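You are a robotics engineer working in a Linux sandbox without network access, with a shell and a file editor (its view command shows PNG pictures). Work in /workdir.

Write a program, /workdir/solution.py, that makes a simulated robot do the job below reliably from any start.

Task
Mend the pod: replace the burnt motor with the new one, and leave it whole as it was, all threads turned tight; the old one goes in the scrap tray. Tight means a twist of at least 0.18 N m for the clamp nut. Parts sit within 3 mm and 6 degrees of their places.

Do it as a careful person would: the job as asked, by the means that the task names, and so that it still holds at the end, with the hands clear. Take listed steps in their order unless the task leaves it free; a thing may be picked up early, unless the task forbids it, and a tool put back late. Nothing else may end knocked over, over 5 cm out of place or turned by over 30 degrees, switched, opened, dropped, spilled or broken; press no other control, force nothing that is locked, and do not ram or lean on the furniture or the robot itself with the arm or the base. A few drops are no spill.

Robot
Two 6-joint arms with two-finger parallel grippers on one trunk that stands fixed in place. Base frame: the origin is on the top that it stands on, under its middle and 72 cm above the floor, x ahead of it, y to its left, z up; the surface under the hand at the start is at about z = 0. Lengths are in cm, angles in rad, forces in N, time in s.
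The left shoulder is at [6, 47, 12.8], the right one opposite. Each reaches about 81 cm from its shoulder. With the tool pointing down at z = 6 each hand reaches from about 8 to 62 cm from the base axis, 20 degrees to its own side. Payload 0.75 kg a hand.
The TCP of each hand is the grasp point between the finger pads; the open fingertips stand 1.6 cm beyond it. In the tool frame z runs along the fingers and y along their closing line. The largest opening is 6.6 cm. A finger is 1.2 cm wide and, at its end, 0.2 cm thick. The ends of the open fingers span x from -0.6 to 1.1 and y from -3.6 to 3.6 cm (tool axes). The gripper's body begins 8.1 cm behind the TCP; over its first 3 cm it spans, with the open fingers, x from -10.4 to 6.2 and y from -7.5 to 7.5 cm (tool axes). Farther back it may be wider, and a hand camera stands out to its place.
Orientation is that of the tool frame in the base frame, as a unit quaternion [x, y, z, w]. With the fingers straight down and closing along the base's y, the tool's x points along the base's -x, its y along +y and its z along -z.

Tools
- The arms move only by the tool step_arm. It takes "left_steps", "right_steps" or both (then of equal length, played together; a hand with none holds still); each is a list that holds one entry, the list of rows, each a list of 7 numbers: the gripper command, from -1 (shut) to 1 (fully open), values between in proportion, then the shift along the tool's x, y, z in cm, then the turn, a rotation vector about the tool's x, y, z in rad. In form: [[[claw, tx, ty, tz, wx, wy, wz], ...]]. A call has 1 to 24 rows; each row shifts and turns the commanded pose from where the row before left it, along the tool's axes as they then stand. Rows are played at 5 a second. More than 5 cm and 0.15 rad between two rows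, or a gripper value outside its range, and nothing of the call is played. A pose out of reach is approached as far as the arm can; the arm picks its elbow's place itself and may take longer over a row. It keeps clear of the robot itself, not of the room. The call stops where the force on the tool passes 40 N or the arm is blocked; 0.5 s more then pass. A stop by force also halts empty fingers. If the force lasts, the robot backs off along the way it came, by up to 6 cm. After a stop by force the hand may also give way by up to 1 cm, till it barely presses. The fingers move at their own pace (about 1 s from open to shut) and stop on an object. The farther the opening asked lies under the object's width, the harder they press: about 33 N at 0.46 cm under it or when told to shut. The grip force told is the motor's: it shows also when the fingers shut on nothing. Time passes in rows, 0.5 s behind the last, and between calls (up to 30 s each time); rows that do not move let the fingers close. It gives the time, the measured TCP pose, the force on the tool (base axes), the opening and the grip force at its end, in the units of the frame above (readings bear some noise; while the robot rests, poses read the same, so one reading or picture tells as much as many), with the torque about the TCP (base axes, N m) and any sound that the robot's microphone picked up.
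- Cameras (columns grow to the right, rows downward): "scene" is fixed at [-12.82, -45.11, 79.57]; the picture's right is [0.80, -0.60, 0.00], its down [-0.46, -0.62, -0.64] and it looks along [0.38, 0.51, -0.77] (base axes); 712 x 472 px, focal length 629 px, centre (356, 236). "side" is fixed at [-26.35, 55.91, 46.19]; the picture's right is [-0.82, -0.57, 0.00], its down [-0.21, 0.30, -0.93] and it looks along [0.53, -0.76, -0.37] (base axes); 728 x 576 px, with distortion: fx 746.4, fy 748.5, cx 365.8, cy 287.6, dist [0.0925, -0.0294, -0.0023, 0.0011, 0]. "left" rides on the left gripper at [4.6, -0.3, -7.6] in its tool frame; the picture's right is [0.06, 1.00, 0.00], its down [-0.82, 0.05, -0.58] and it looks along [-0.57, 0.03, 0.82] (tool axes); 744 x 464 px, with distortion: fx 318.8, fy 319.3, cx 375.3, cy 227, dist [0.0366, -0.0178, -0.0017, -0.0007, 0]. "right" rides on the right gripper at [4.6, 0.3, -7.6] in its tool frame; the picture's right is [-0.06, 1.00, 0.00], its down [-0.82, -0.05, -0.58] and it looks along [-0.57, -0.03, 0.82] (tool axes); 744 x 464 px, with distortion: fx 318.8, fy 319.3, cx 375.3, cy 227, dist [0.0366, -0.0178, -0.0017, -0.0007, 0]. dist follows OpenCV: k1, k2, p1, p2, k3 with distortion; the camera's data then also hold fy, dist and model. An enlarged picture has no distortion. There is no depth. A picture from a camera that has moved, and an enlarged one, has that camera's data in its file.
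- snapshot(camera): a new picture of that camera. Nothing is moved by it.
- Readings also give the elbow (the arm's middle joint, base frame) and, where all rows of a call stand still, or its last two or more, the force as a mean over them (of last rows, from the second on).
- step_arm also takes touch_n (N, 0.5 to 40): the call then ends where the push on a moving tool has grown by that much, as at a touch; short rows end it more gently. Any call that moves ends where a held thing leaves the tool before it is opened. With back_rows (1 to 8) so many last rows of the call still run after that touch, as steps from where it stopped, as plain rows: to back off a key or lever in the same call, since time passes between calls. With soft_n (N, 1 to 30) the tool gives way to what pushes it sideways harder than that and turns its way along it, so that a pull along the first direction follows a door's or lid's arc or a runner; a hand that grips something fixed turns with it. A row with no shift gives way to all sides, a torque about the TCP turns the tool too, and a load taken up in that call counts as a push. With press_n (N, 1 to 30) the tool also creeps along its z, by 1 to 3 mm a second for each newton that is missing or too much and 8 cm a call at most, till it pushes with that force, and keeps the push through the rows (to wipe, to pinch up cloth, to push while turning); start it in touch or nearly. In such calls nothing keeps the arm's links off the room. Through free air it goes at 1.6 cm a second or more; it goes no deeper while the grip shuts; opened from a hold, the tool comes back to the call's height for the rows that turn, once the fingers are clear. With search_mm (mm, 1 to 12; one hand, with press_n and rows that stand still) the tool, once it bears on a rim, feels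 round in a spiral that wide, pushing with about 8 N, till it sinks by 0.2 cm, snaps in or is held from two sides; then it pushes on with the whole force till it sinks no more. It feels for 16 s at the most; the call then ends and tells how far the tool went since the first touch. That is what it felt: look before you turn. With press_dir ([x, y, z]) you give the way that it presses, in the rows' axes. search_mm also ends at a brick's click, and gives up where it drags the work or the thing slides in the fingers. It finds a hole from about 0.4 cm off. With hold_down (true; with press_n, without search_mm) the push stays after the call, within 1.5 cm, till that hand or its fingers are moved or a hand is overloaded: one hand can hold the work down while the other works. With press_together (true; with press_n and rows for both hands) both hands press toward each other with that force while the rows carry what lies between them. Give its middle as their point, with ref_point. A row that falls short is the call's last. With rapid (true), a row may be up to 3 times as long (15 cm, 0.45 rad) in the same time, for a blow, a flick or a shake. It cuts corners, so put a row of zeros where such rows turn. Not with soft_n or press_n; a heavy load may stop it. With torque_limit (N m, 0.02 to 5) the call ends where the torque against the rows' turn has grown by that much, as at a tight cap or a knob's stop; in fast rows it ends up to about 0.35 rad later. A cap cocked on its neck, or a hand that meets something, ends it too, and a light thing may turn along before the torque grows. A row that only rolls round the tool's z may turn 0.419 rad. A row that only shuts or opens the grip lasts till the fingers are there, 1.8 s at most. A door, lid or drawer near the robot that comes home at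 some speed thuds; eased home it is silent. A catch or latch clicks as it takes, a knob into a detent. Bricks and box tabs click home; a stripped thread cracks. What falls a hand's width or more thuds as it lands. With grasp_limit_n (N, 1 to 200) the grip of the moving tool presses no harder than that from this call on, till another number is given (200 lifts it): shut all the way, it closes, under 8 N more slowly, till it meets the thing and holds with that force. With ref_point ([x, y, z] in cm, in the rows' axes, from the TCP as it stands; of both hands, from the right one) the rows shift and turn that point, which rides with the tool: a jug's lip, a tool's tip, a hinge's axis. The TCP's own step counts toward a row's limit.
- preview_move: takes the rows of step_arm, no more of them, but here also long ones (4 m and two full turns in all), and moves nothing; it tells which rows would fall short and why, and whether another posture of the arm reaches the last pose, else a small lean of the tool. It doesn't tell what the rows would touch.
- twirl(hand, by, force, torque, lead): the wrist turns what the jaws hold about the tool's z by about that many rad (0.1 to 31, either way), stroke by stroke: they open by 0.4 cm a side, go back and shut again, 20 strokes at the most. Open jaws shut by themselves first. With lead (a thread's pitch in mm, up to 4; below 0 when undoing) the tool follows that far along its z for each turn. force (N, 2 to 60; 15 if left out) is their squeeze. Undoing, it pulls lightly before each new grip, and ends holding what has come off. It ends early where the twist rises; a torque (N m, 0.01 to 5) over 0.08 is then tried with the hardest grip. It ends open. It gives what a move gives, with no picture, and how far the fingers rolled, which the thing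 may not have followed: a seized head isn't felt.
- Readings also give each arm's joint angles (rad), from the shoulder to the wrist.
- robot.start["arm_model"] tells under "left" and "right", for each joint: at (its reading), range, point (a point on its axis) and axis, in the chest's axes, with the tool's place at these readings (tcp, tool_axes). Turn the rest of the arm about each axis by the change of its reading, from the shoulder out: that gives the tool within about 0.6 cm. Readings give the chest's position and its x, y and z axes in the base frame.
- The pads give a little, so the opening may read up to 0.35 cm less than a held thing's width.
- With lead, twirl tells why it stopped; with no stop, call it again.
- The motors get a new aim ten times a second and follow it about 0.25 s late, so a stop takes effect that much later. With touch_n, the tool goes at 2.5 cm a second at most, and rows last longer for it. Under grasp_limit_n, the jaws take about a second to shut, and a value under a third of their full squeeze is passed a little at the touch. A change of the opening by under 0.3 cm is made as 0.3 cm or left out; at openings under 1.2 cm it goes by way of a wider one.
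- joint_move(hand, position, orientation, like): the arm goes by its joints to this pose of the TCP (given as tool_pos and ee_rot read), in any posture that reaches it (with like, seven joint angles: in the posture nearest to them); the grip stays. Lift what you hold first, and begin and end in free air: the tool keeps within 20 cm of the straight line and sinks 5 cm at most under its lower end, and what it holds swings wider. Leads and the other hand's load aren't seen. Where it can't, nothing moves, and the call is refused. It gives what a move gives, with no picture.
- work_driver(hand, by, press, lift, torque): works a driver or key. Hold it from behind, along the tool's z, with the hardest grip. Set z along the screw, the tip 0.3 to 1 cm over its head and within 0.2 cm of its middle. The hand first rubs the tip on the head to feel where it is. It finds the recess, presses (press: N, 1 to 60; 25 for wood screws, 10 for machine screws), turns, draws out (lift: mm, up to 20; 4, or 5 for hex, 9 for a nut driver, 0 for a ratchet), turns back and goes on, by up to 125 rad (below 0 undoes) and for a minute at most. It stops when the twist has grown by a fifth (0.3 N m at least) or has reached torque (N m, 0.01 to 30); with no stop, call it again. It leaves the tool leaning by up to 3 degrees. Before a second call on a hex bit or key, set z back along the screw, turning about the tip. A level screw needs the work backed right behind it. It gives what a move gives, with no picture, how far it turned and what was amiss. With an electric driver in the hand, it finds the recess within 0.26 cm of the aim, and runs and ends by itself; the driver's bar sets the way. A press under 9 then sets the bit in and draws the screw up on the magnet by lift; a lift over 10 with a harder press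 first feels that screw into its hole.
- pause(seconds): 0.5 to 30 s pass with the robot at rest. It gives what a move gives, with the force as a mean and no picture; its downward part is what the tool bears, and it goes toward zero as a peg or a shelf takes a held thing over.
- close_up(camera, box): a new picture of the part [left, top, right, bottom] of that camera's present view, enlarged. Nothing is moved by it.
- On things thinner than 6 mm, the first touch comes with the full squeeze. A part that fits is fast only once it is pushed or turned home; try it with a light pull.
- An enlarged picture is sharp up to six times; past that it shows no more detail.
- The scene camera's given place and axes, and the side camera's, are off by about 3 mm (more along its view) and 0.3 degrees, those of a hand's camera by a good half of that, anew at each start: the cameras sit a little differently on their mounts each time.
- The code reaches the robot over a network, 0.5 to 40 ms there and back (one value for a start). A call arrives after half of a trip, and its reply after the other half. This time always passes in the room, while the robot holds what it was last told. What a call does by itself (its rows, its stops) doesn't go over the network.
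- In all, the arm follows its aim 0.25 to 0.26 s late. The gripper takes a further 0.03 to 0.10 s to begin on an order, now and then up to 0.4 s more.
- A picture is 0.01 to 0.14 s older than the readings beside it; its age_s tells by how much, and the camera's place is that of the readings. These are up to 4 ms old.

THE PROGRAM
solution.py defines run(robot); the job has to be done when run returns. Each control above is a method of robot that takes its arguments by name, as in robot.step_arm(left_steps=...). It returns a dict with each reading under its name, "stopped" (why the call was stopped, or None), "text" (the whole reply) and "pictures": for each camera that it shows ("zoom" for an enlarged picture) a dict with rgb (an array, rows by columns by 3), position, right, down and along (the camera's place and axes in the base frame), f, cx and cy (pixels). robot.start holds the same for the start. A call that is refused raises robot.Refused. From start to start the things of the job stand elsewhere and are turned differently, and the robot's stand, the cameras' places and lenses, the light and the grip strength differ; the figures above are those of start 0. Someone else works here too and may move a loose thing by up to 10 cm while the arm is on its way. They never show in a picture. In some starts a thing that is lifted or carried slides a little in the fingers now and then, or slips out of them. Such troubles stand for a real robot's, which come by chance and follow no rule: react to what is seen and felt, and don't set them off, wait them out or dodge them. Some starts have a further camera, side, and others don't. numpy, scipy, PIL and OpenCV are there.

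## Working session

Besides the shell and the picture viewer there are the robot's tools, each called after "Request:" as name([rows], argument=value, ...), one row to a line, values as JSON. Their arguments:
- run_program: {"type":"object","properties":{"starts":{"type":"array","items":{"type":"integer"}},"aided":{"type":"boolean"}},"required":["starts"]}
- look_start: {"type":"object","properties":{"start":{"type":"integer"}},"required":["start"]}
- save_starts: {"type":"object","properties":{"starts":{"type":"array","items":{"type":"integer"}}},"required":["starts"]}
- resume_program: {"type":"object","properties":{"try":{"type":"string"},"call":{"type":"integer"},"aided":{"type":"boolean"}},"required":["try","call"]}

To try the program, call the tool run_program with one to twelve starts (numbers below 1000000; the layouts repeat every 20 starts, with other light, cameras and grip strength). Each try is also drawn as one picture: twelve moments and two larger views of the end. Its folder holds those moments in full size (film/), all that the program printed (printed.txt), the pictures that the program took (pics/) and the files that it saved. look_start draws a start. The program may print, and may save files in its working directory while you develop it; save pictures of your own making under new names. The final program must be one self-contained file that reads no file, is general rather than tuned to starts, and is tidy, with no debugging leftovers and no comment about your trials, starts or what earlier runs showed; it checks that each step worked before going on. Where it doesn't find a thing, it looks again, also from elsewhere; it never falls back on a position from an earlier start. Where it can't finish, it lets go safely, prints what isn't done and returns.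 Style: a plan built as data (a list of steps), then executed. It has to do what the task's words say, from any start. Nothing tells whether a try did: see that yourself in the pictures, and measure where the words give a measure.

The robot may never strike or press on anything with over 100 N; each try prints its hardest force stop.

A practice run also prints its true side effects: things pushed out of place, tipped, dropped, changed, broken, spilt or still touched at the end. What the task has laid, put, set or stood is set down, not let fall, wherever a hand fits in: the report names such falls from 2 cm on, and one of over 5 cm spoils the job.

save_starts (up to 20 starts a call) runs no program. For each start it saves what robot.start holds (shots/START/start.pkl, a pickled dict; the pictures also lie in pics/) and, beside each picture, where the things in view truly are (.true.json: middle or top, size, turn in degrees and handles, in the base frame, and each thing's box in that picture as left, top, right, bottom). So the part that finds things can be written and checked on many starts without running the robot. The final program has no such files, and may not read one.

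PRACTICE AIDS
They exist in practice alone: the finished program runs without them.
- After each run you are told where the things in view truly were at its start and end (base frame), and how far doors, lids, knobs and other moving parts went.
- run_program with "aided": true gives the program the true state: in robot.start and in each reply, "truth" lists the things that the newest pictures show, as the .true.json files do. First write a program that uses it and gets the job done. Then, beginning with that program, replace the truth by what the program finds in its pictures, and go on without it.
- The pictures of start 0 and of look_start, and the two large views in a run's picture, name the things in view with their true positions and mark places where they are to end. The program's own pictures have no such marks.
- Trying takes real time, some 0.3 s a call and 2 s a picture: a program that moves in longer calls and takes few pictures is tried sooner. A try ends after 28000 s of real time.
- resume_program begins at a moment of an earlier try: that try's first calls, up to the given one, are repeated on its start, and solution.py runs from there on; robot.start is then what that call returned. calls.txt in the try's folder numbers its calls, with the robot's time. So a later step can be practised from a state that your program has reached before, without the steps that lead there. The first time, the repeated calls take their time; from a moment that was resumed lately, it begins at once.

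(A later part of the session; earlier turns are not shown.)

```bash
cd /workdir; ls -R runs; cat runs/002_start0/calls.txt; python3 -c "
import cv2,glob
for f in glob.glob('runs/002_start0/*.png'): print(f,cv2.imread(f).shape)"; cat runs/002_start0/pics/*zoom.json | head -c 1500
```

```text
runs:
002_start0

runs/002_start0:
calls.txt
film
film.png
leaf_hand.png
leaf_scene.png
new_hand.png
new_scene.png
new_side.png
pics
pod_hand.png
pod_hand2.png
pod_hand2z.png
pod_scene.png
pod_side.png
printed.txt
solution.py

runs/002_start0/film:
00_0s.png
01_0s.png
02_7s.png
03_7s.png
04_7s.png
05_7s.png
06_15s.png
07_15s.png
08_15s.png
09_15s.png
10_15s.png
11_15s.png

runs/002_start0/pics:
000_left.json
000_left.png
000_right.json
000_right.png
000_scene.json
000_scene.png
000_side.json
000_side.png
003_zoom.json
003_zoom.png
004_zoom.json
004_zoom.png
005_zoom.json
005_zoom.png
006_zoom.json
006_zoom.png
007_zoom.json
007_zoom.png
010_right.json
010_right.png
012_right.json
012_right.png
014_right.json
014_right.png
015_zoom.json
015_zoom.png
018_right.json
018_right.png
1 2.4 s step_arm
2 4.1 s step_arm
3 4.1 s close_up
4 4.2 s close_up
5 4.2 s close_up
6 4.3 s close_up
7 4.3 s close_up
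8 7.3 s step_arm
9 7.3 s snapshot
10 8.9 s step_arm
11 8.9 s snapshot
12 11.8 s step_arm
13 11.9 s snapshot
14 11.9 s close_up
15 14.9 s step_arm
16 14.9 s snapshot
runs/002_start0/pod_side.png (575, 728, 3)
runs/002_start0/pod_hand.png (464, 744, 3)
runs/002_start0/leaf_hand.png (464, 744, 3)
runs/002_start0/leaf_scene.png (472, 712, 3)
runs/002_start0/new_scene.png (472, 712, 3)
runs/002_start0/pod_hand2.png (464, 744, 3)
runs/002_start0/new_hand.png (464, 744, 3)
runs/002_start0/pod_scene.png (472, 712, 3)
runs/002_start0/new_side.png (575, 728, 3)
runs/002_start0/pod_hand2z.png (462, 744, 3)
runs/002_start0/film.png (1000, 1280, 3)
{"position": [-12.82, -45.11, 79.57], "right": [0.8021, -0.5972, 0.0], "down": [-0.4597, -0.6174, -0.6383], "along": [0.3812, 0.512, -0.7698], "f": 899.5, "cx": 202.8, "cy": 337.6, "age_s": 0.02}{"position": [-12.82, -45.11, 79.57], "right": [0.8021, -0.5972, 0.0], "down": [-0.4597, -0.6174, -0.6383], "along": [0.3812, 0.512, -0.7698], "f": 2283.4, "cx": 196.2, "cy": 76.2, "age_s": 0.037}{"position": [-26.35, 55.91, 46.19], "right": [-0.822, -0.5694, 0.0], "down": [-0.2112, 0.3049, -0.9287], "along": [0.5288, -0.7634, -0.3709], "f": 3300.8, "cx": 643.0, "cy": -64.5, "age_s": 0.051}{"position": [-12.82, -45.11, 79.57], "right": [0.8021, -0.5972, 0.0], "down": [-0.4597, -0.6174, -0.6383], "along": [0.3812, 0.512, -0.7698], "f": 3710.4, "cx": -287.1, "cy": -731.6, "age_s": 0.036}{"position": [-26.35, 55.91, 46.19], "right": [-0.822, -0.5694, 0.0], "down": [-0.2112, 0.3049, -0.9287], "along": [0.5288, -0.7634, -0.3709], "f": 4540.0, "cx": -25.4, "cy": 30.2, "age_s": 0.027}{"position": [23.62, -10.64, 21.73], "right": [-0.9981, 0.0614, -0.0058], "down": [0.047, 0.8188, 0.5721], "along": [0.0398, 0.5708, -0.8201], "f": 679.7, "cx": 372.4, "cy":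 434.0, "age_s": 0.02}
```

View /workdir/runs/002_start0/leaf_scene.png

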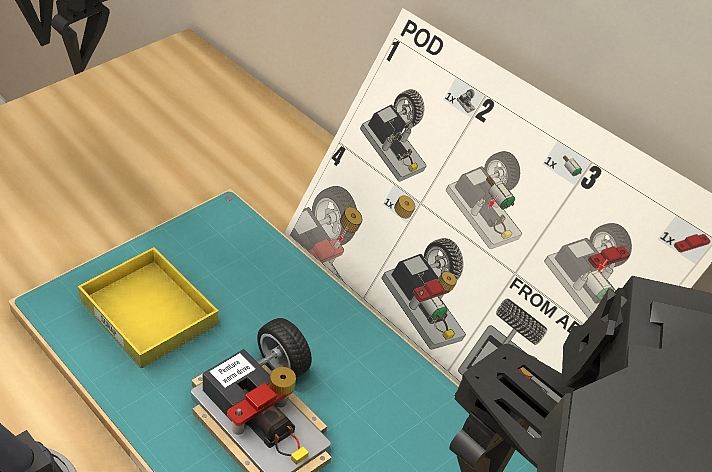

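View /workdir/runs/002_start0/pod_scene.png

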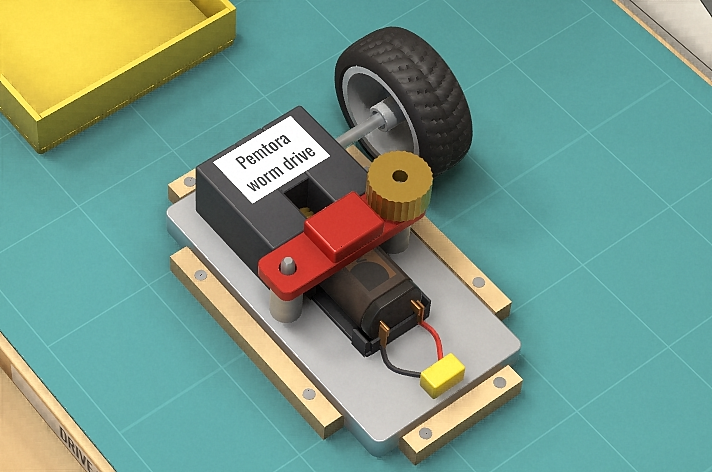

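View /workdir/runs/002_start0/pod_side.png

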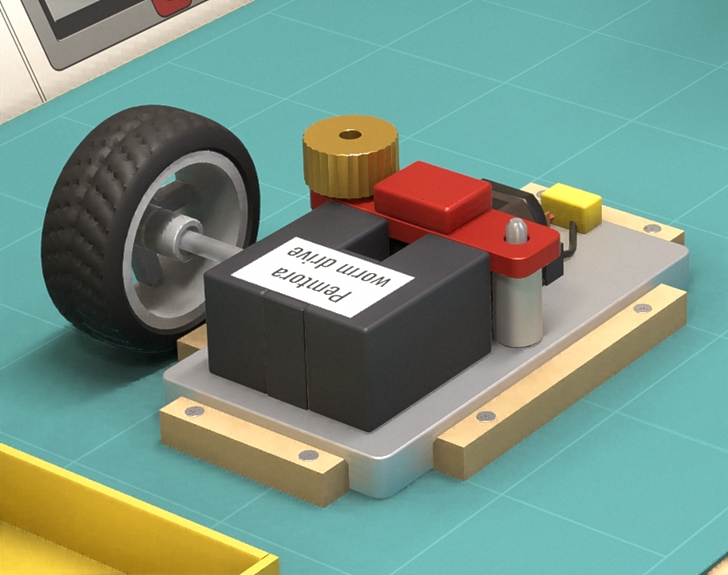

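View /workdir/runs/002_start0/pod_hand.png

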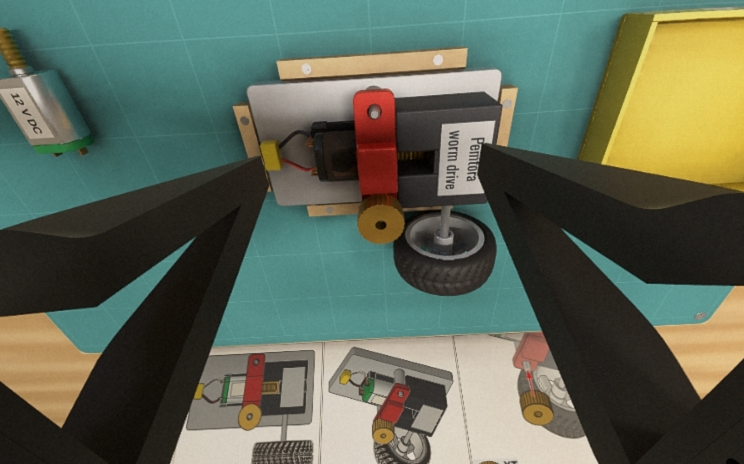

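View /workdir/runs/002_start0/pod_hand2z.png

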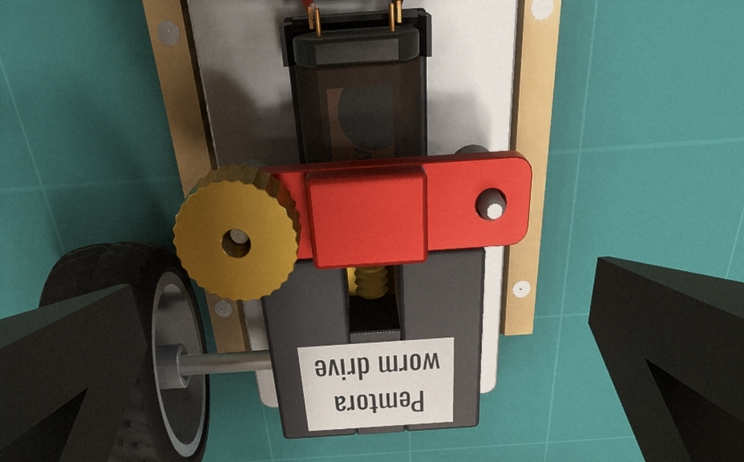

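View /workdir/runs/002_start0/new_hand.png

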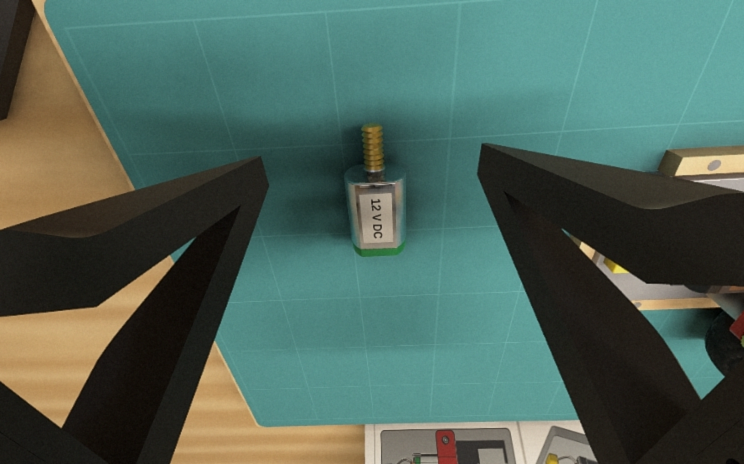

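View /workdir/runs/002_start0/leaf_hand.png

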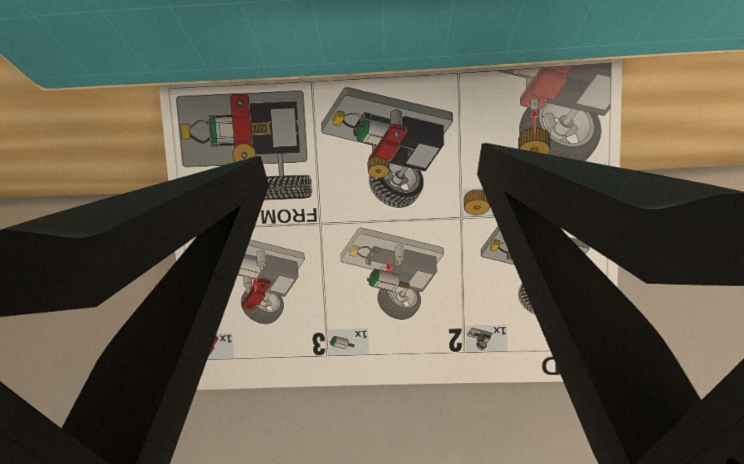

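View /workdir/runs/002_start0/new_scene.png

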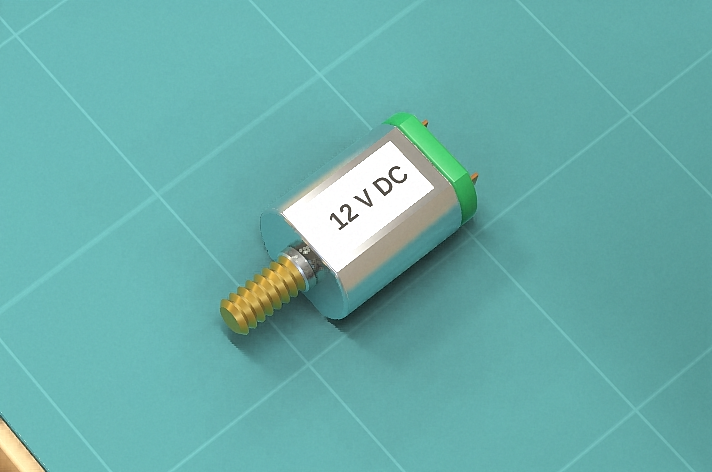

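View /workdir/runs/002_start0/new_side.png

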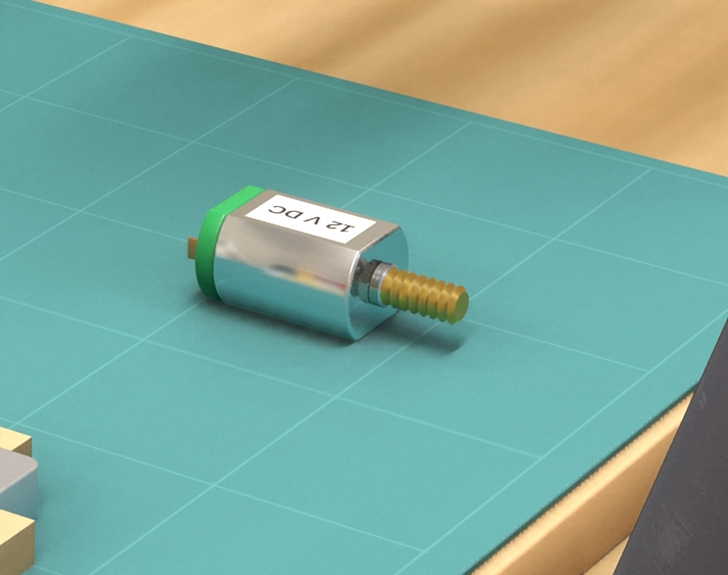

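View /workdir/runs/002_start0/film.png

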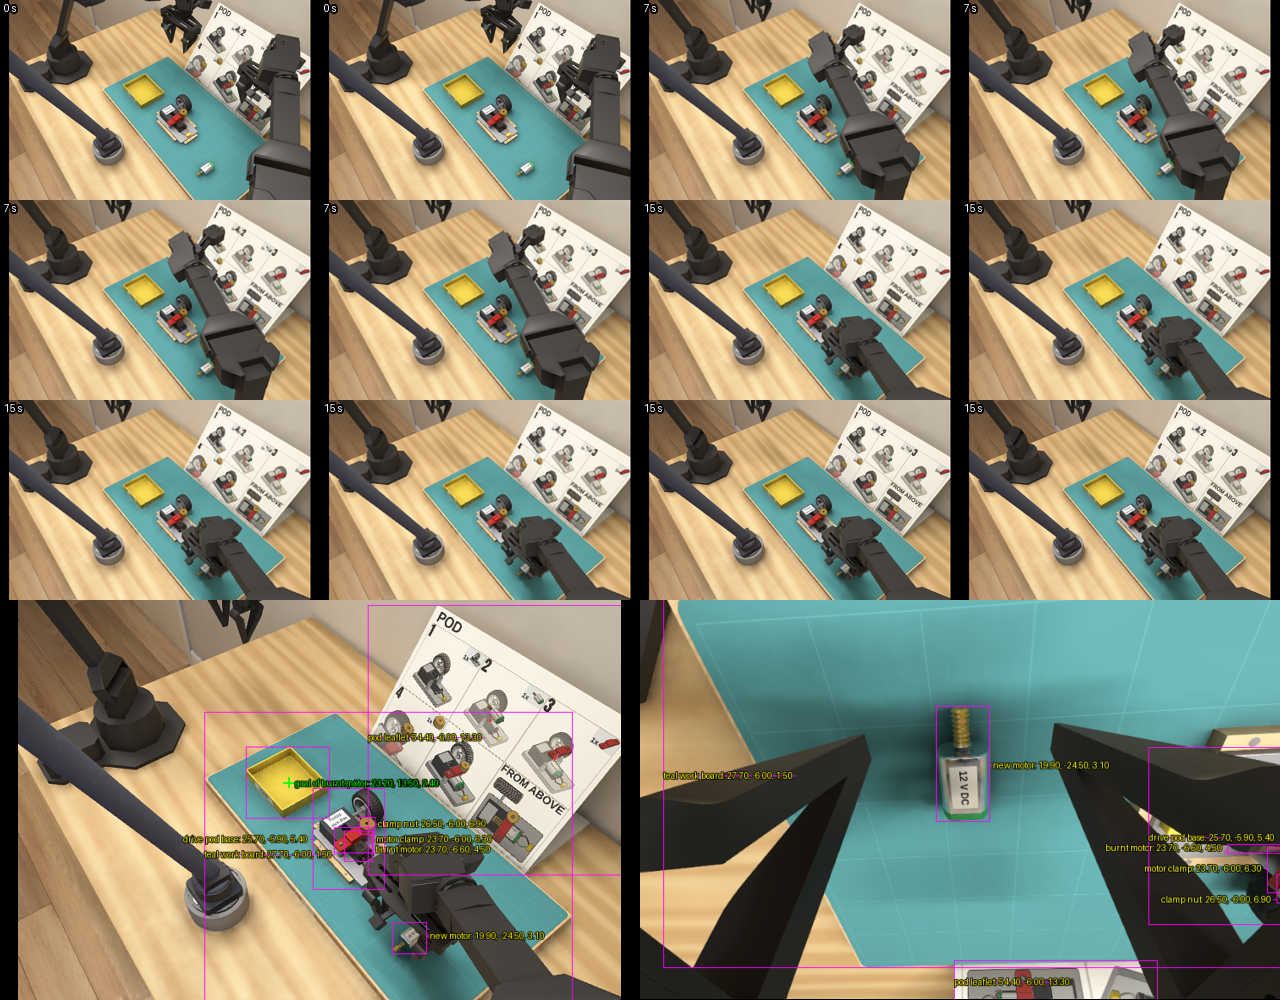

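```bash
cd /workdir; cat > explore_base.py <<'EOF'
import numpy as np, cv2, pickle
from scipy.spatial.transform import Rotation as Rot

DOWN = Rot.from_quat([0, 1, 0, 0])
def yawed(deg):
    return Rot.from_euler('z', deg, degrees=True) * DOWN

def rows_to(p0, R0, p1, R1, g, step=3.0):
    n = int(max(np.linalg.norm(p1 - p0) / step, (R0.inv() * R1).magnitude() / 0.14, 0)) + 1
    rv = (R0.inv() * R1).as_rotvec() / n
    rows = []
    R = R0
    for i in range(n):
        rows.append([g] + list(R.inv().apply((p1 - p0) / n)) + list(rv))
        R = R * Rot.from_rotvec(rv)
    return rows

class X:
    def __init__(self, robot):
        self.robot = robot
        s = self.last = robot.start
        self.st = {h: (np.array(s[h + '_tool_pos']), Rot.from_quat(s[h + '_ee_rot'])) for h in ('left', 'right')}
        self.g = dict(left=1, right=1)
    def show(self, h, r, tag=''):
        self.last = r
        extra = [l for l in r['text'].split('\n') if not l.startswith(('left_', 'right_', 'chest', 'time_s'))]
        print(tag, 't', r['time_s'], h, r[h + '_tool_pos'], r[h + '_ee_rot'], 'F', r[h + '_contact_force'], 'T', r[h + '_wrist_torque'], 'w', r[h + '_grip_width'], r[h + '_grip_force'], 'q', r[h + '_joint angles'], r['stopped'], extra)
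    def go(self, h, p, R, g=None, step=3.0, still=0, **kw):
        if g is not None: self.g[h] = g
        rows = rows_to(*self.st[h], np.array(p, float), R, self.g[h], step) + [[self.g[h], 0, 0, 0, 0, 0, 0]] * still
        for i in range(0, len(rows), 24):
            r = self.robot.step_arm(**{h + '_steps': [rows[i:i + 24]]}, **kw)
        self.st[h] = (np.array(p, float), R)
        self.show(h, r, 'go %s' % np.round(p, 2))
        return r
    def grip(self, h, g, **kw):
        self.g[h] = g
        r = self.robot.step_arm(**{h + '_steps': [[[g, 0, 0, 0, 0, 0, 0]] * 2]}, **kw)
        self.show(h, r, 'grip %s' % g)
        return r
    def shot(self, name, cam, box=None):
        r = self.robot.snapshot(camera=cam) if box is None else self.robot.close_up(camera=cam, box=box)
        pic = r['pictures'][cam if box is None else 'zoom']
        cv2.imwrite(name + '.png', pic['rgb'][:, :, ::-1])
        d = {k: v for k, v in r.items() if k != 'pictures'}
        d['pic'] = {k: v for k, v in pic.items() if k != 'rgb'}
        d['last'] = {k: v for k, v in self.last.items() if k != 'pictures'}
        d['cam'] = cam
        pickle.dump(d, open(name + '.pkl', 'wb'))
        return r
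EOF
cat explore_base.py > solution.py; cat >> solution.py <<'EOF'

def run(robot):
    x = X(robot)
    x.go('left', [25, 30, 28], DOWN)
    c = np.array([23.7, -6.0, 0])
    i = 0
    for yaw, off in [(0, [0, 0, 13]), (0, [3, -2, 11.5]), (45, [1, 1, 13]), (90, [0, 2, 13]), (90, [0, -2, 11.5]), (135, [0, 0, 13]), (180, [-2, 0, 14]), (90, [0, 0, 18]), (0, [0, 0, 18]), (-45, [0, 0, 13]), (-90, [0, -2, 13])]:
        if yaw == 0 and i > 2 or yaw == 180:
            x.go('right', c + off, yawed(yaw - 1 if yaw else 1))
        x.go('right', c + off, yawed(yaw), still=2)
        r = x.shot('a%02d' % i, 'right')
        if i == 0:
            print(r.keys()); print(r['text']); print(r['truth'])
        x.shot('a%02dz' % i, 'right', [200, 0, 550, 218])
        i += 1
EOF
```

```text
(no output)
```

Request:
run_program(starts=[0], aided=true)

```text
start 0: the program ran to its end; ended at 30 s after 36 calls; force stops 0; side effects: none; picture: runs/003_start0/film.png
truly, at the start (base frame, cm): new motor middle [19.9, -24.5, 3.1], turned 0.0 degrees; motor clamp middle [23.7, -6.0, 6.3], turned -90.0 degrees; clamp nut middle [26.5, -6.0, 6.9], turned -90.0 degrees; burnt motor middle [23.7, -6.6, 4.5], turned -90.0 degrees; scrap tray top [23.2, 13.5, 2.4], turned -90.0 degrees; scrap tray middle [23.2, 13.5, 3.2], turned -90.0 degrees; drive pod base middle [25.7, -5.9, 5.4], turned -90.0 degrees; teal work board middle [27.7, -6.0, 1.5], turned -90.0 degrees; pod leaflet middle [54.4, -6.0, 13.3], turned -90.0 degrees
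truly, at the end (base frame, cm): new motor middle [19.9, -24.5, 3.1], turned 0.0 degrees; motor clamp middle [23.7, -6.0, 6.3], turned -90.0 degrees; clamp nut middle [26.5, -6.0, 6.9], turned -90.0 degrees; burnt motor middle [23.7, -6.6, 4.5], turned -90.0 degrees; scrap tray top [23.2, 13.5, 2.4], turned -90.0 degrees; drive pod base middle [25.7, -5.9, 5.4], turned -90.0 degrees; teal work board middle [27.7, -6.0, 1.5], turned -90.0 degrees; scrap tray middle [23.2, 13.5, 3.2], turned -90.0 degrees; pod leaflet middle [54.4, -6.0, 13.3], turned -90.0 degrees
 [0.03, -0.01, -0.01] w 6.59 0.2 q [1.18, 0.387, 0.0, 1.361, -0.009, 1.395, -0.382] None ["right joints allow a turn about the tool's z of: [3.316, -2.618]"]
go [23.7 -8.  11.5] t 12.5 right [23.85, -8.05, 10.51] [-0.707, 0.708, -0.007, -0.01] F [3.2, 5.1, 0.9] T [-0.08, 0.04, -0.03] w 6.59 0.0 q [1.145, 0.305, 0.0, 1.574, -0.009, 1.286, -0.422] None ["right joints allow a turn about the tool's z of: [3.491, -2.618]"]
go [23.7 -6.  13. ] t 14.7 right [23.75, -6.23, 13.11] [0.923, -0.385, 0.005, 0.002] F [-1.5, -3.0, -1.1] T [-0.05, 0.01, -0.03] w 6.59 0.1 q [1.164, 0.325, 0.0, 1.456, -0.01, 1.365, -1.185] None ["right joints allow a turn about the tool's z of: [4.189, -1.745]"]
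go [21.7 -6.  14. ] t 16.6 right [22.04, -5.87, 13.02] [1.0, -0.014, 0.001, 0.01] F [2.4, 2.4, -1.0] T [0.13, -0.05, 0.02] w 6.59 0.1 q [1.203, 0.325, 0.0, 1.459, -0.01, 1.377, -1.909] None ["right joints allow a turn about the tool's z of: [4.887, -1.047]"]
go [21.7 -6.  14. ] t 17.7 right [21.92, -5.87, 13.0] [1.0, -0.004, 0.001, 0.012] F [1.2, 1.7, -0.1] T [0.07, 0.02, -0.01] w 6.59 0.0 q [1.206, 0.325, 0.0, 1.459, -0.01, 1.379, -1.927] None ["right joints allow a turn about the tool's z of: [4.887, -1.047]"]
go [23.7 -6.  18. ] t 21.1 right [23.53, -5.97, 17.17] [0.71, -0.705, 0.009, 0.009] F [-1.6, -1.6, -2.1] T [0.11, -0.07, 0.02] w 6.59 0.0 q [1.171, 0.323, 0.0, 1.323, -0.009, 1.52, -0.407] None ["right joints allow a turn about the tool's z of: [3.316, -2.618]"]
go [23.7 -6.  18. ] t 24.2 right [23.66, -5.99, 17.23] [-0.01, 1.0, -0.011, 0.0] F [-0.7, 1.0, -0.8] T [-0.02, 0.02, 0.05] w 6.59 0.0 q [1.169, 0.323, 0.0, 1.321, -0.009, 1.52, 1.147] None ["right joints allow a turn about the tool's z of: [1.92, -4.189]"]
go [23.7 -6.  18. ] t 25.3 right [23.67, -5.98, 17.26] [-0.003, 1.0, -0.011, 0.001] F [-0.4, -0.6, -1.8] T [0.01, 0.03, -0.01] w 6.59 0.0 q [1.169, 0.323, 0.0, 1.319, -0.009, 1.52, 1.162] None ["right joints allow a turn about the tool's z of: [1.745, -4.189]"]
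go [23.7 -6.  13. ] t 27.5 right [23.77, -5.83, 13.4] [0.38, 0.925, 0.005, 0.003] F [0.4, 0.7, 0.9] T [-0.11, 0.05, 0.04] w 6.59 0.0 q [1.166, 0.326, 0.0, 1.445, -0.005, 1.361, 1.946] None ["right joints allow a turn about the tool's z of: [1.047, -4.887]"]
go [23.7 -8.  13. ] t 29.8 right [23.78, -7.71, 12.08] [0.706, 0.708, -0.009, 0.007] F [2.0, 5.1, 1.0] T [0.0, 0.01, 0.0] w 6.59 0.0 q [1.148, 0.3, 0.0, 1.529, -0.007, 1.335, 2.717] None ["right joints allow a turn about the tool's z of: [0.349, -5.76]"]
```

```bash
cd /workdir; head -c 3800 runs/003_start0/printed.txt; python3 -c "
import cv2, numpy as np
ims=[cv2.imread(f'runs/003_start0/a{i:02d}.png') for i in [1,2,3,4,5,6,7,9,10]]
cv2.imwrite('w/t.png',cv2.resize(np.vstack([np.hstack(ims[r*3:r*3+3]) for r in range(3)]),None,fx=.75,fy=.75,interpolation=cv2.INTER_AREA))
"
```

```text
go [25 30 28] t 2.4 left [25.09, 29.5, 28.23] [0.001, 1.0, -0.002, 0.003] F [2.9, -3.0, 1.7] T [-0.05, -0.13, 0.0] w 6.59 0.2 q [0.742, -0.319, 0.0, 1.723, 0.0, 1.735, 0.738] None ["left joints allow a turn about the tool's z of: [3.665, -2.269]"]
go [23.7 -6.  13. ] t 5.1 right [23.93, -6.13, 13.19] [0.001, 1.0, -0.004, 0.002] F [-1.8, -3.3, -0.2] T [-0.13, 0.08, 0.03] w 6.59 0.1 q [1.161, 0.33, 0.0, 1.445, -0.007, 1.372, 1.162] None ["right joints allow a turn about the tool's z of: [1.745, -4.189]"]
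dict_keys(['stopped', 'text', 'taken', 'truth', 'pictures'])
taken
[{'name': 'new motor', 'centre': [19.9, -24.5, 3.1], 'size': [6.6, 2.8, 2.2], 'yaw': 0.0, 'tilt': 0, 'foot_top_z': [2.0, 4.2]}, {'name': 'motor clamp', 'centre': [23.7, -6.0, 6.3], 'size': [2.0, 7.4, 1.4], 'yaw': -90.0, 'tilt': 0, 'foot_top_z': [5.6, 7.0]}, {'name': 'clamp nut', 'centre': [26.5, -6.0, 6.9], 'size': [2.6, 2.6, 1.5], 'yaw': -90.0, 'tilt': 0, 'foot_top_z': [6.2, 7.7]}, {'name': 'burnt motor', 'centre': [23.7, -6.6, 4.5], 'size': [6.6, 2.8, 2.2], 'yaw': -90.0, 'tilt': 0, 'foot_top_z': [3.4, 5.6]}, {'name': 'scrap tray', 'top': [23.2, 13.5, 2.4], 'size': [11.8, 9.8], 'yaw': -90.0}, {'name': 'drive pod base', 'centre': [25.7, -5.9, 5.4], 'size': [14.3, 11.6, 6.7], 'yaw': -90.0, 'tilt': 0, 'foot_top_z': [2.0, 8.7]}, {'name': 'teal work board', 'centre': [27.7, -6.0, 1.5], 'size': [62.0, 33.0, 3.0], 'yaw': -90.0, 'tilt': 0, 'foot_top_z': [0.0, 3.0]}, {'name': 'scrap tray', 'centre': [23.2, 13.5, 3.2], 'size': [12.6, 10.6, 2.4], 'yaw': -90.0, 'tilt': 0, 'foot_top_z': [2.0, 4.4]}, {'name': 'pod leaflet', 'centre': [54.4, -6.0, 13.3], 'size': [42.0, 19.3, 26.5], 'yaw': -90.0, 'tilt': 0, 'foot_top_z': [0.0, 26.5]}]
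go [26.7 -8.  11.5] t 6.6 right [26.66, -7.91, 11.41] [0.001, 1.0, -0.003, 0.002] F [0.7, 2.4, 1.5] T [-0.07, 0.06, 0.01] w 6.59 0.0 q [1.087, 0.33, 0.0, 1.506, -0.007, 1.311, 1.091] None ["right joints allow a turn about the tool's z of: [1.92, -4.014]"]
go [24.7 -5.  13. ] t 8.8 right [24.73, -5.22, 13.01] [-0.38, 0.925, -0.003, 0.001] F [-2.5, -5.3, -2.2] T [0.13, -0.02, -0.05] w 6.59 0.1 q [1.152, 0.368, 0.0, 1.391, -0.007, 1.384, 0.374] None ["right joints allow a turn about the tool's z of: [2.618, -3.316]"]
go [23.7 -4.  13. ] t 11.0 right [23.87, -4.19, 13.09] [-0.704, 0.71, -0.003, 0.002] F [-2.8, -3.2, -0.4] T [0.03, -0.01, -0.01] w 6.59 0.2 q [1.18, 0.387, 0.0, 1.361, -0.009, 1.395, -0.382] None ["right joints allow a turn about the tool's z of: [3.316, -2.618]"]
go [23.7 -8.  11.5] t 12.5 right [23.85, -8.05, 10.51] [-0.707, 0.708, -0.007, -0.01] F [3.2, 5.1, 0.9] T [-0.08, 0.04, -0.03] w 6.59 0.0 q [1.145, 0.305, 0.0, 1.574, -0.009, 1.286, -0.422] None ["right joints allow a turn about the tool's z of: [3.491, -2.618]"]
go [23.7 -6.  13. ] t 14.7 right [23.75, -6.23, 13.11] [0.923, -0.385, 0.005, 0.002] F [-1.5, -3.0, -1.1] T [-0.05, 0.01, -0.03] w 6.59 0.1 q [1.164, 0.325, 0.0, 1.456, -0.01, 1.365, -1.185] None ["right joints allow a turn about the tool's z of: [4.189, -1.745]"]
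go [21.7 -6.  14. ] t 16.6 right [22.04, -5.87, 13.02] [1.0, -0.014, 0.001, 0.01] F [2.4, 2.4, -1.0] T [0.13, -0.05, 0.02] w 6.59 0.1 q [1.203, 0.325, 0.0, 1.459, -0.01, 1.377, -1.909] None ["right joints allow a turn about the tool's z of: [4.887, -1.047]"]
go [21.7 -6.  14. ] t 17.7 right [21.92, -5.87, 13.0] [1.0, -0.004, 0.001, 0.012] F [1.2, 1.7, -0.1] T [0.07, 0.02, -0.01] w 6.59 0.0 q [1.206, 0.325, 0.0, 1.459, -0.01, 1.379, -1.927] None ["right joints allow a turn about the tool's z of: [4.887, -1.047]"]
go [23.7 -6.  18. ] t 21.1 right [23.53, -5.97, 17.17] [0.71, -0.705, 0.009, 0.009] F [-1.6, -1.6, -2.1] T [0.11, -0.07, 0.02] w 6.59 0.0 q [1.171, 0.323, 0.0, 1.323, -0.009, 1.52, -0.407] None ["right joints allow a turn about the tool's z of: [3.316, -2
```

View /workdir/w/t.png

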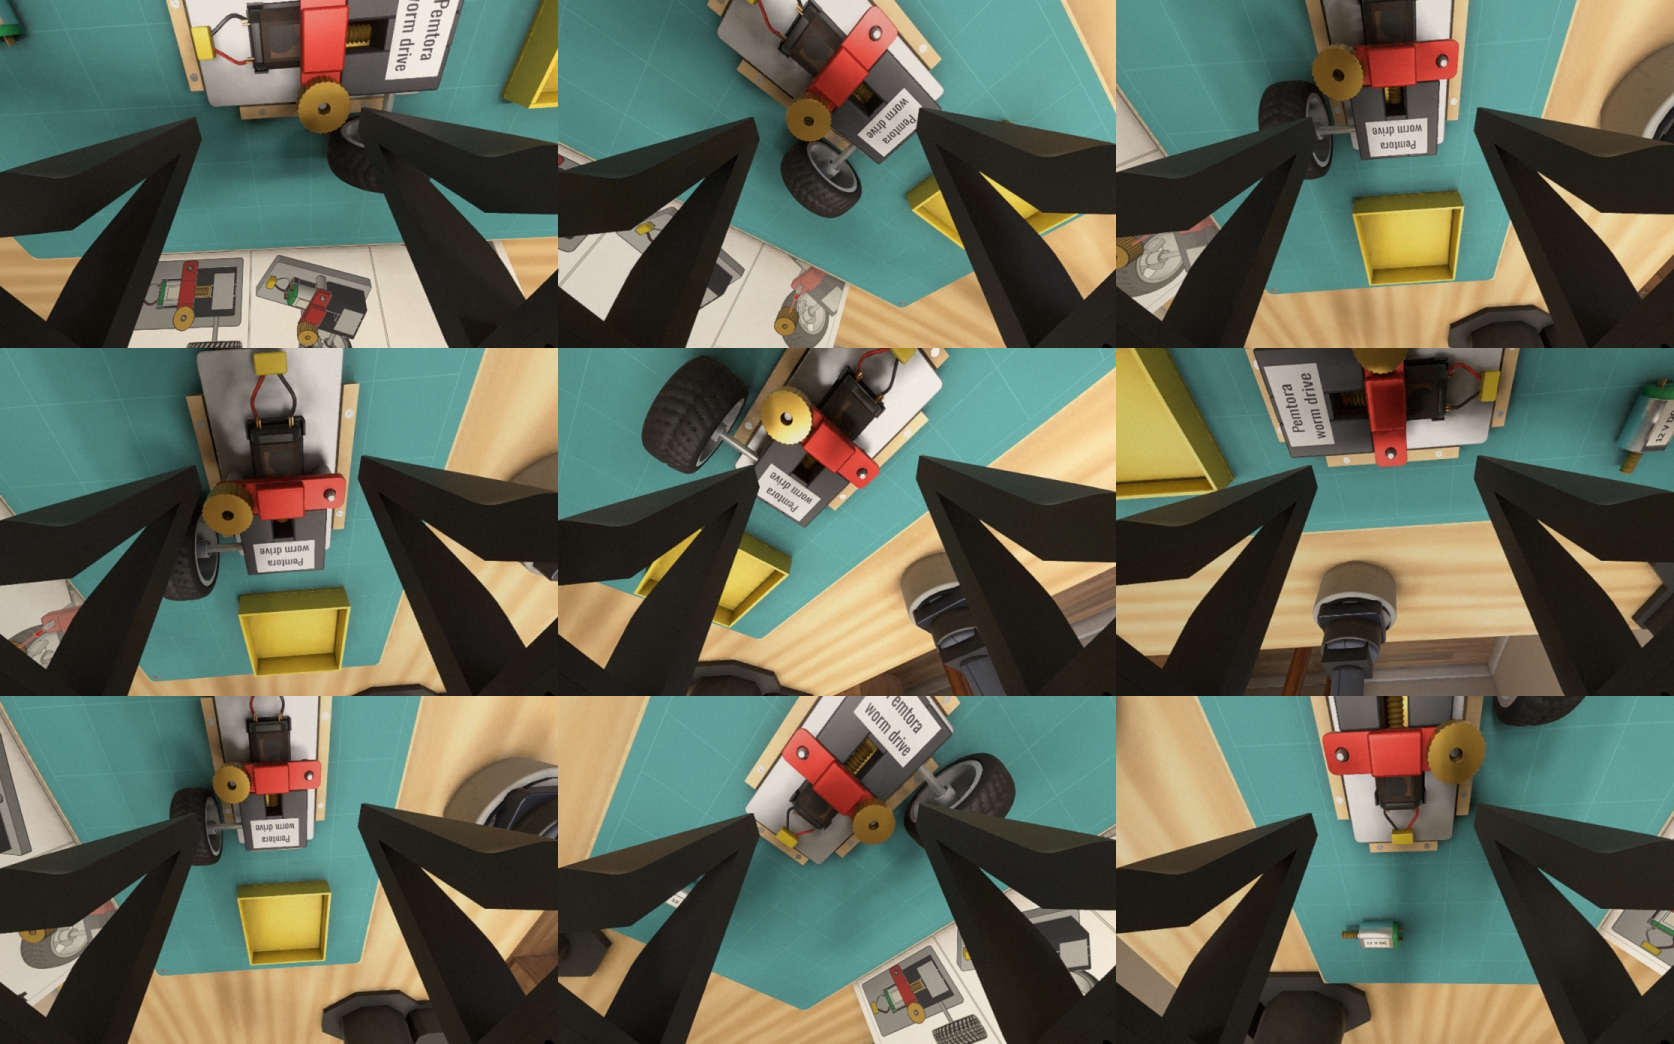

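```bash
cd /workdir; cat > w/tri.py <<'EOF'
import json, numpy as np
def cam(f): return {k:(np.array(v) if isinstance(v,list) else v) for k,v in json.load(open(f)).items()}
A=cam('runs/002_start0/pics/004_zoom.json'); B=cam('runs/002_start0/pics/005_zoom.json')
O=np.array([23.7,-6,0])
def proj(c,p):
    d=p+O-c['position']; return np.array([d@c['right'],d@c['down']])/(d@c['along'])*c['f']+[c['cx'],c['cy']]
offA=proj(A,np.array([2.8,0,7.7]))-[400,176]; offB=proj(B,np.array([2.8,0,7.7]))-[350,134]
print(offA,offB)
A['off']=offA;B['off']=offB
def ray(c,uv):
    u=(np.array(uv)+c['off']-[c['cx'],c['cy']])/c['f']; d=c['along']+u[0]*c['right']+u[1]*c['down']; return c['position']-O,d/np.linalg.norm(d)
def tri(a,b):
    (p,d),(q,e)=ray(A,a),ray(B,b); t=np.linalg.lstsq(np.c_[d,-e],q-p,rcond=None)[0]
    return np.round((p+t[0]*d+q+t[1]*e)/2,2), round(np.linalg.norm(p+t[0]*d-q-t[1]*e),2)
def atz(c,uv,z):
    p,d=ray(c,uv); return np.round(p+d*(z-p[2])/d[2],2)
if __name__=='__main__':
  for n,a,b in [('lab1',(214,159),(351,317)),('lab2',(291,117),(231,274)),('lab3',(330,157),(297,237)),('lab4',(252,203),(414,278)),('gb1',(196,166),(366,331)),('gb2',(301,106),(205,275)),('gb1 foot',(197,210),(366,430)),('nail',(190,182),(308,455)),('nail',(201,275),(486,416)),('nail',(308,394),(642,308)),('nail',(426,434),(652,228)),('pin',(287,261),(516,222)),('rail corner',(170,257),(464,446)),('rail c2',(323,425),(688,290)),('yel',(434,389),(602,201)),('yel',(420,373),(582,212)),('boss',(304,222),(455,208)),('boss',(356,190),(374,182)),('boss',(382,222),(421,160)),('boss',(331,255),(492,183)),('slot',(283,189),(415,261)),('slot',(308,175),(374,248))]:
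    print(n,tri(a,b))
  for n,uv,z in [('nail',(500,383),3),('nail',(479,283),3),('rail',(343,413),3),('rail',(402,439),3),('rail',(415,456),3),('rail',(522,381),3),('rail',(507,365),3),('rail',(512,303),3),('rail',(497,311),3),('plate',(345,408),3),('plate',(200,237),3),('plate',(450,400),3),('plate',(470,295),3),('plate',(180,197),3),('yel',(451,352),3.8),('yel',(465,368),3.8)]: print(n,atz(A,uv,z))
  for n,uv,z in [('nail',(194,411),3),('rail',(160,409),3),('rail',(329,471),3),('rail',(349,459),3),('rail',(435,436),3),('rail',(178,340),3),('plate',(270,422),3),('post',(518,347),3)]: print(n,atz(B,uv,z))
EOF
python3 w/tri.py; python3 -c "
import cv2, numpy as np
ims=[cv2.imread(f'runs/003_start0/a{i:02d}z.png') for i in [0,4,5,10]]
print([i.shape for i in ims])
cv2.imwrite('w/t.png',np.vstack([np.hstack(ims[r*2:r*2+2]) for r in range(2)]))
"
```

```text
[ 3.01032546 -7.47424711] [-9.14337565 12.02588587]
lab1 (array([-1.99,  5.91,  6.26]), np.float64(0.14))
lab2 (array([1.99, 5.85, 6.21]), np.float64(0.02))
lab3 (array([1.97, 3.27, 6.19]), np.float64(0.01))
lab4 (array([-2.  ,  3.31,  6.2 ]), np.float64(0.0))
gb1 (array([-2.7 ,  6.15,  6.17]), np.float64(0.06))
gb2 (array([2.7, 6.1, 6.1]), np.float64(0.06))
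gb1 foot (array([-2.63,  6.12,  3.25]), np.float64(0.08))
nail (array([-1.91,  7.59,  3.02]), np.float64(0.03))
nail (array([-4.4 ,  3.5 ,  3.01]), np.float64(0.0))
nail (array([-4.41, -3.52,  3.01]), np.float64(0.04))
nail (array([-1.87, -7.65,  2.99]), np.float64(0.02))
pin (array([-2.83,  0.01,  6.66]), np.float64(0.03))
rail corner (array([-4.86,  4.99,  3.  ]), np.float64(0.03))
rail c2 (array([-4.88, -5.01,  3.08]), np.float64(0.03))
yel (array([-0.77, -6.7 ,  3.94]), np.float64(0.02))
yel (array([-0.72, -5.82,  3.94]), np.float64(0.0))
boss (array([-1.38,  0.84,  7.04]), np.float64(0.1))
boss (array([1.3 , 0.86, 7.03]), np.float64(0.03))
boss (array([ 1.14, -0.95,  7.  ]), np.float64(0.02))
boss (array([-1.37, -0.93,  6.98]), np.float64(0.13))
slot (array([-1.14,  2.72,  6.46]), np.float64(0.84))
slot (array([0.17, 2.73, 6.42]), np.float64(0.74))
nail [ 1.94 -7.64  3.  ]
nail [ 4.43 -3.55  3.  ]
rail [-3.87 -5.01  3.  ]
rail [-2.78 -7.28  3.  ]
rail [-2.86 -8.15  3.  ]
rail [ 2.7  -8.08  3.  ]
rail [ 2.72 -7.17  3.  ]
rail [ 4.85 -5.09  3.  ]
rail [ 4.11 -5.01  3.  ]
plate [-3.66 -4.89  3.  ]
plate [-3.29  5.06  3.  ]
plate [-0.14 -7.05  3.  ]
plate [ 3.75 -3.78  3.  ]
plate [-2.72  7.21  3.  ]
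yel [ 0.95 -5.74  3.8 ]
yel [ 0.9  -6.63  3.8 ]
nail [1.95 7.56 3.  ]
rail [2.74 7.98 3.  ]
rail [-2.8   7.85  3.  ]
rail [-2.85  7.12  3.  ]
rail [-3.93  5.01  3.  ]
rail [4.83 5.   3.  ]
plate [-0.02  6.87  3.  ]
post [-2.89  0.12  3.  ]
[(462, 744, 3), (462, 744, 3), (462, 744, 3), (462, 744, 3)]
```

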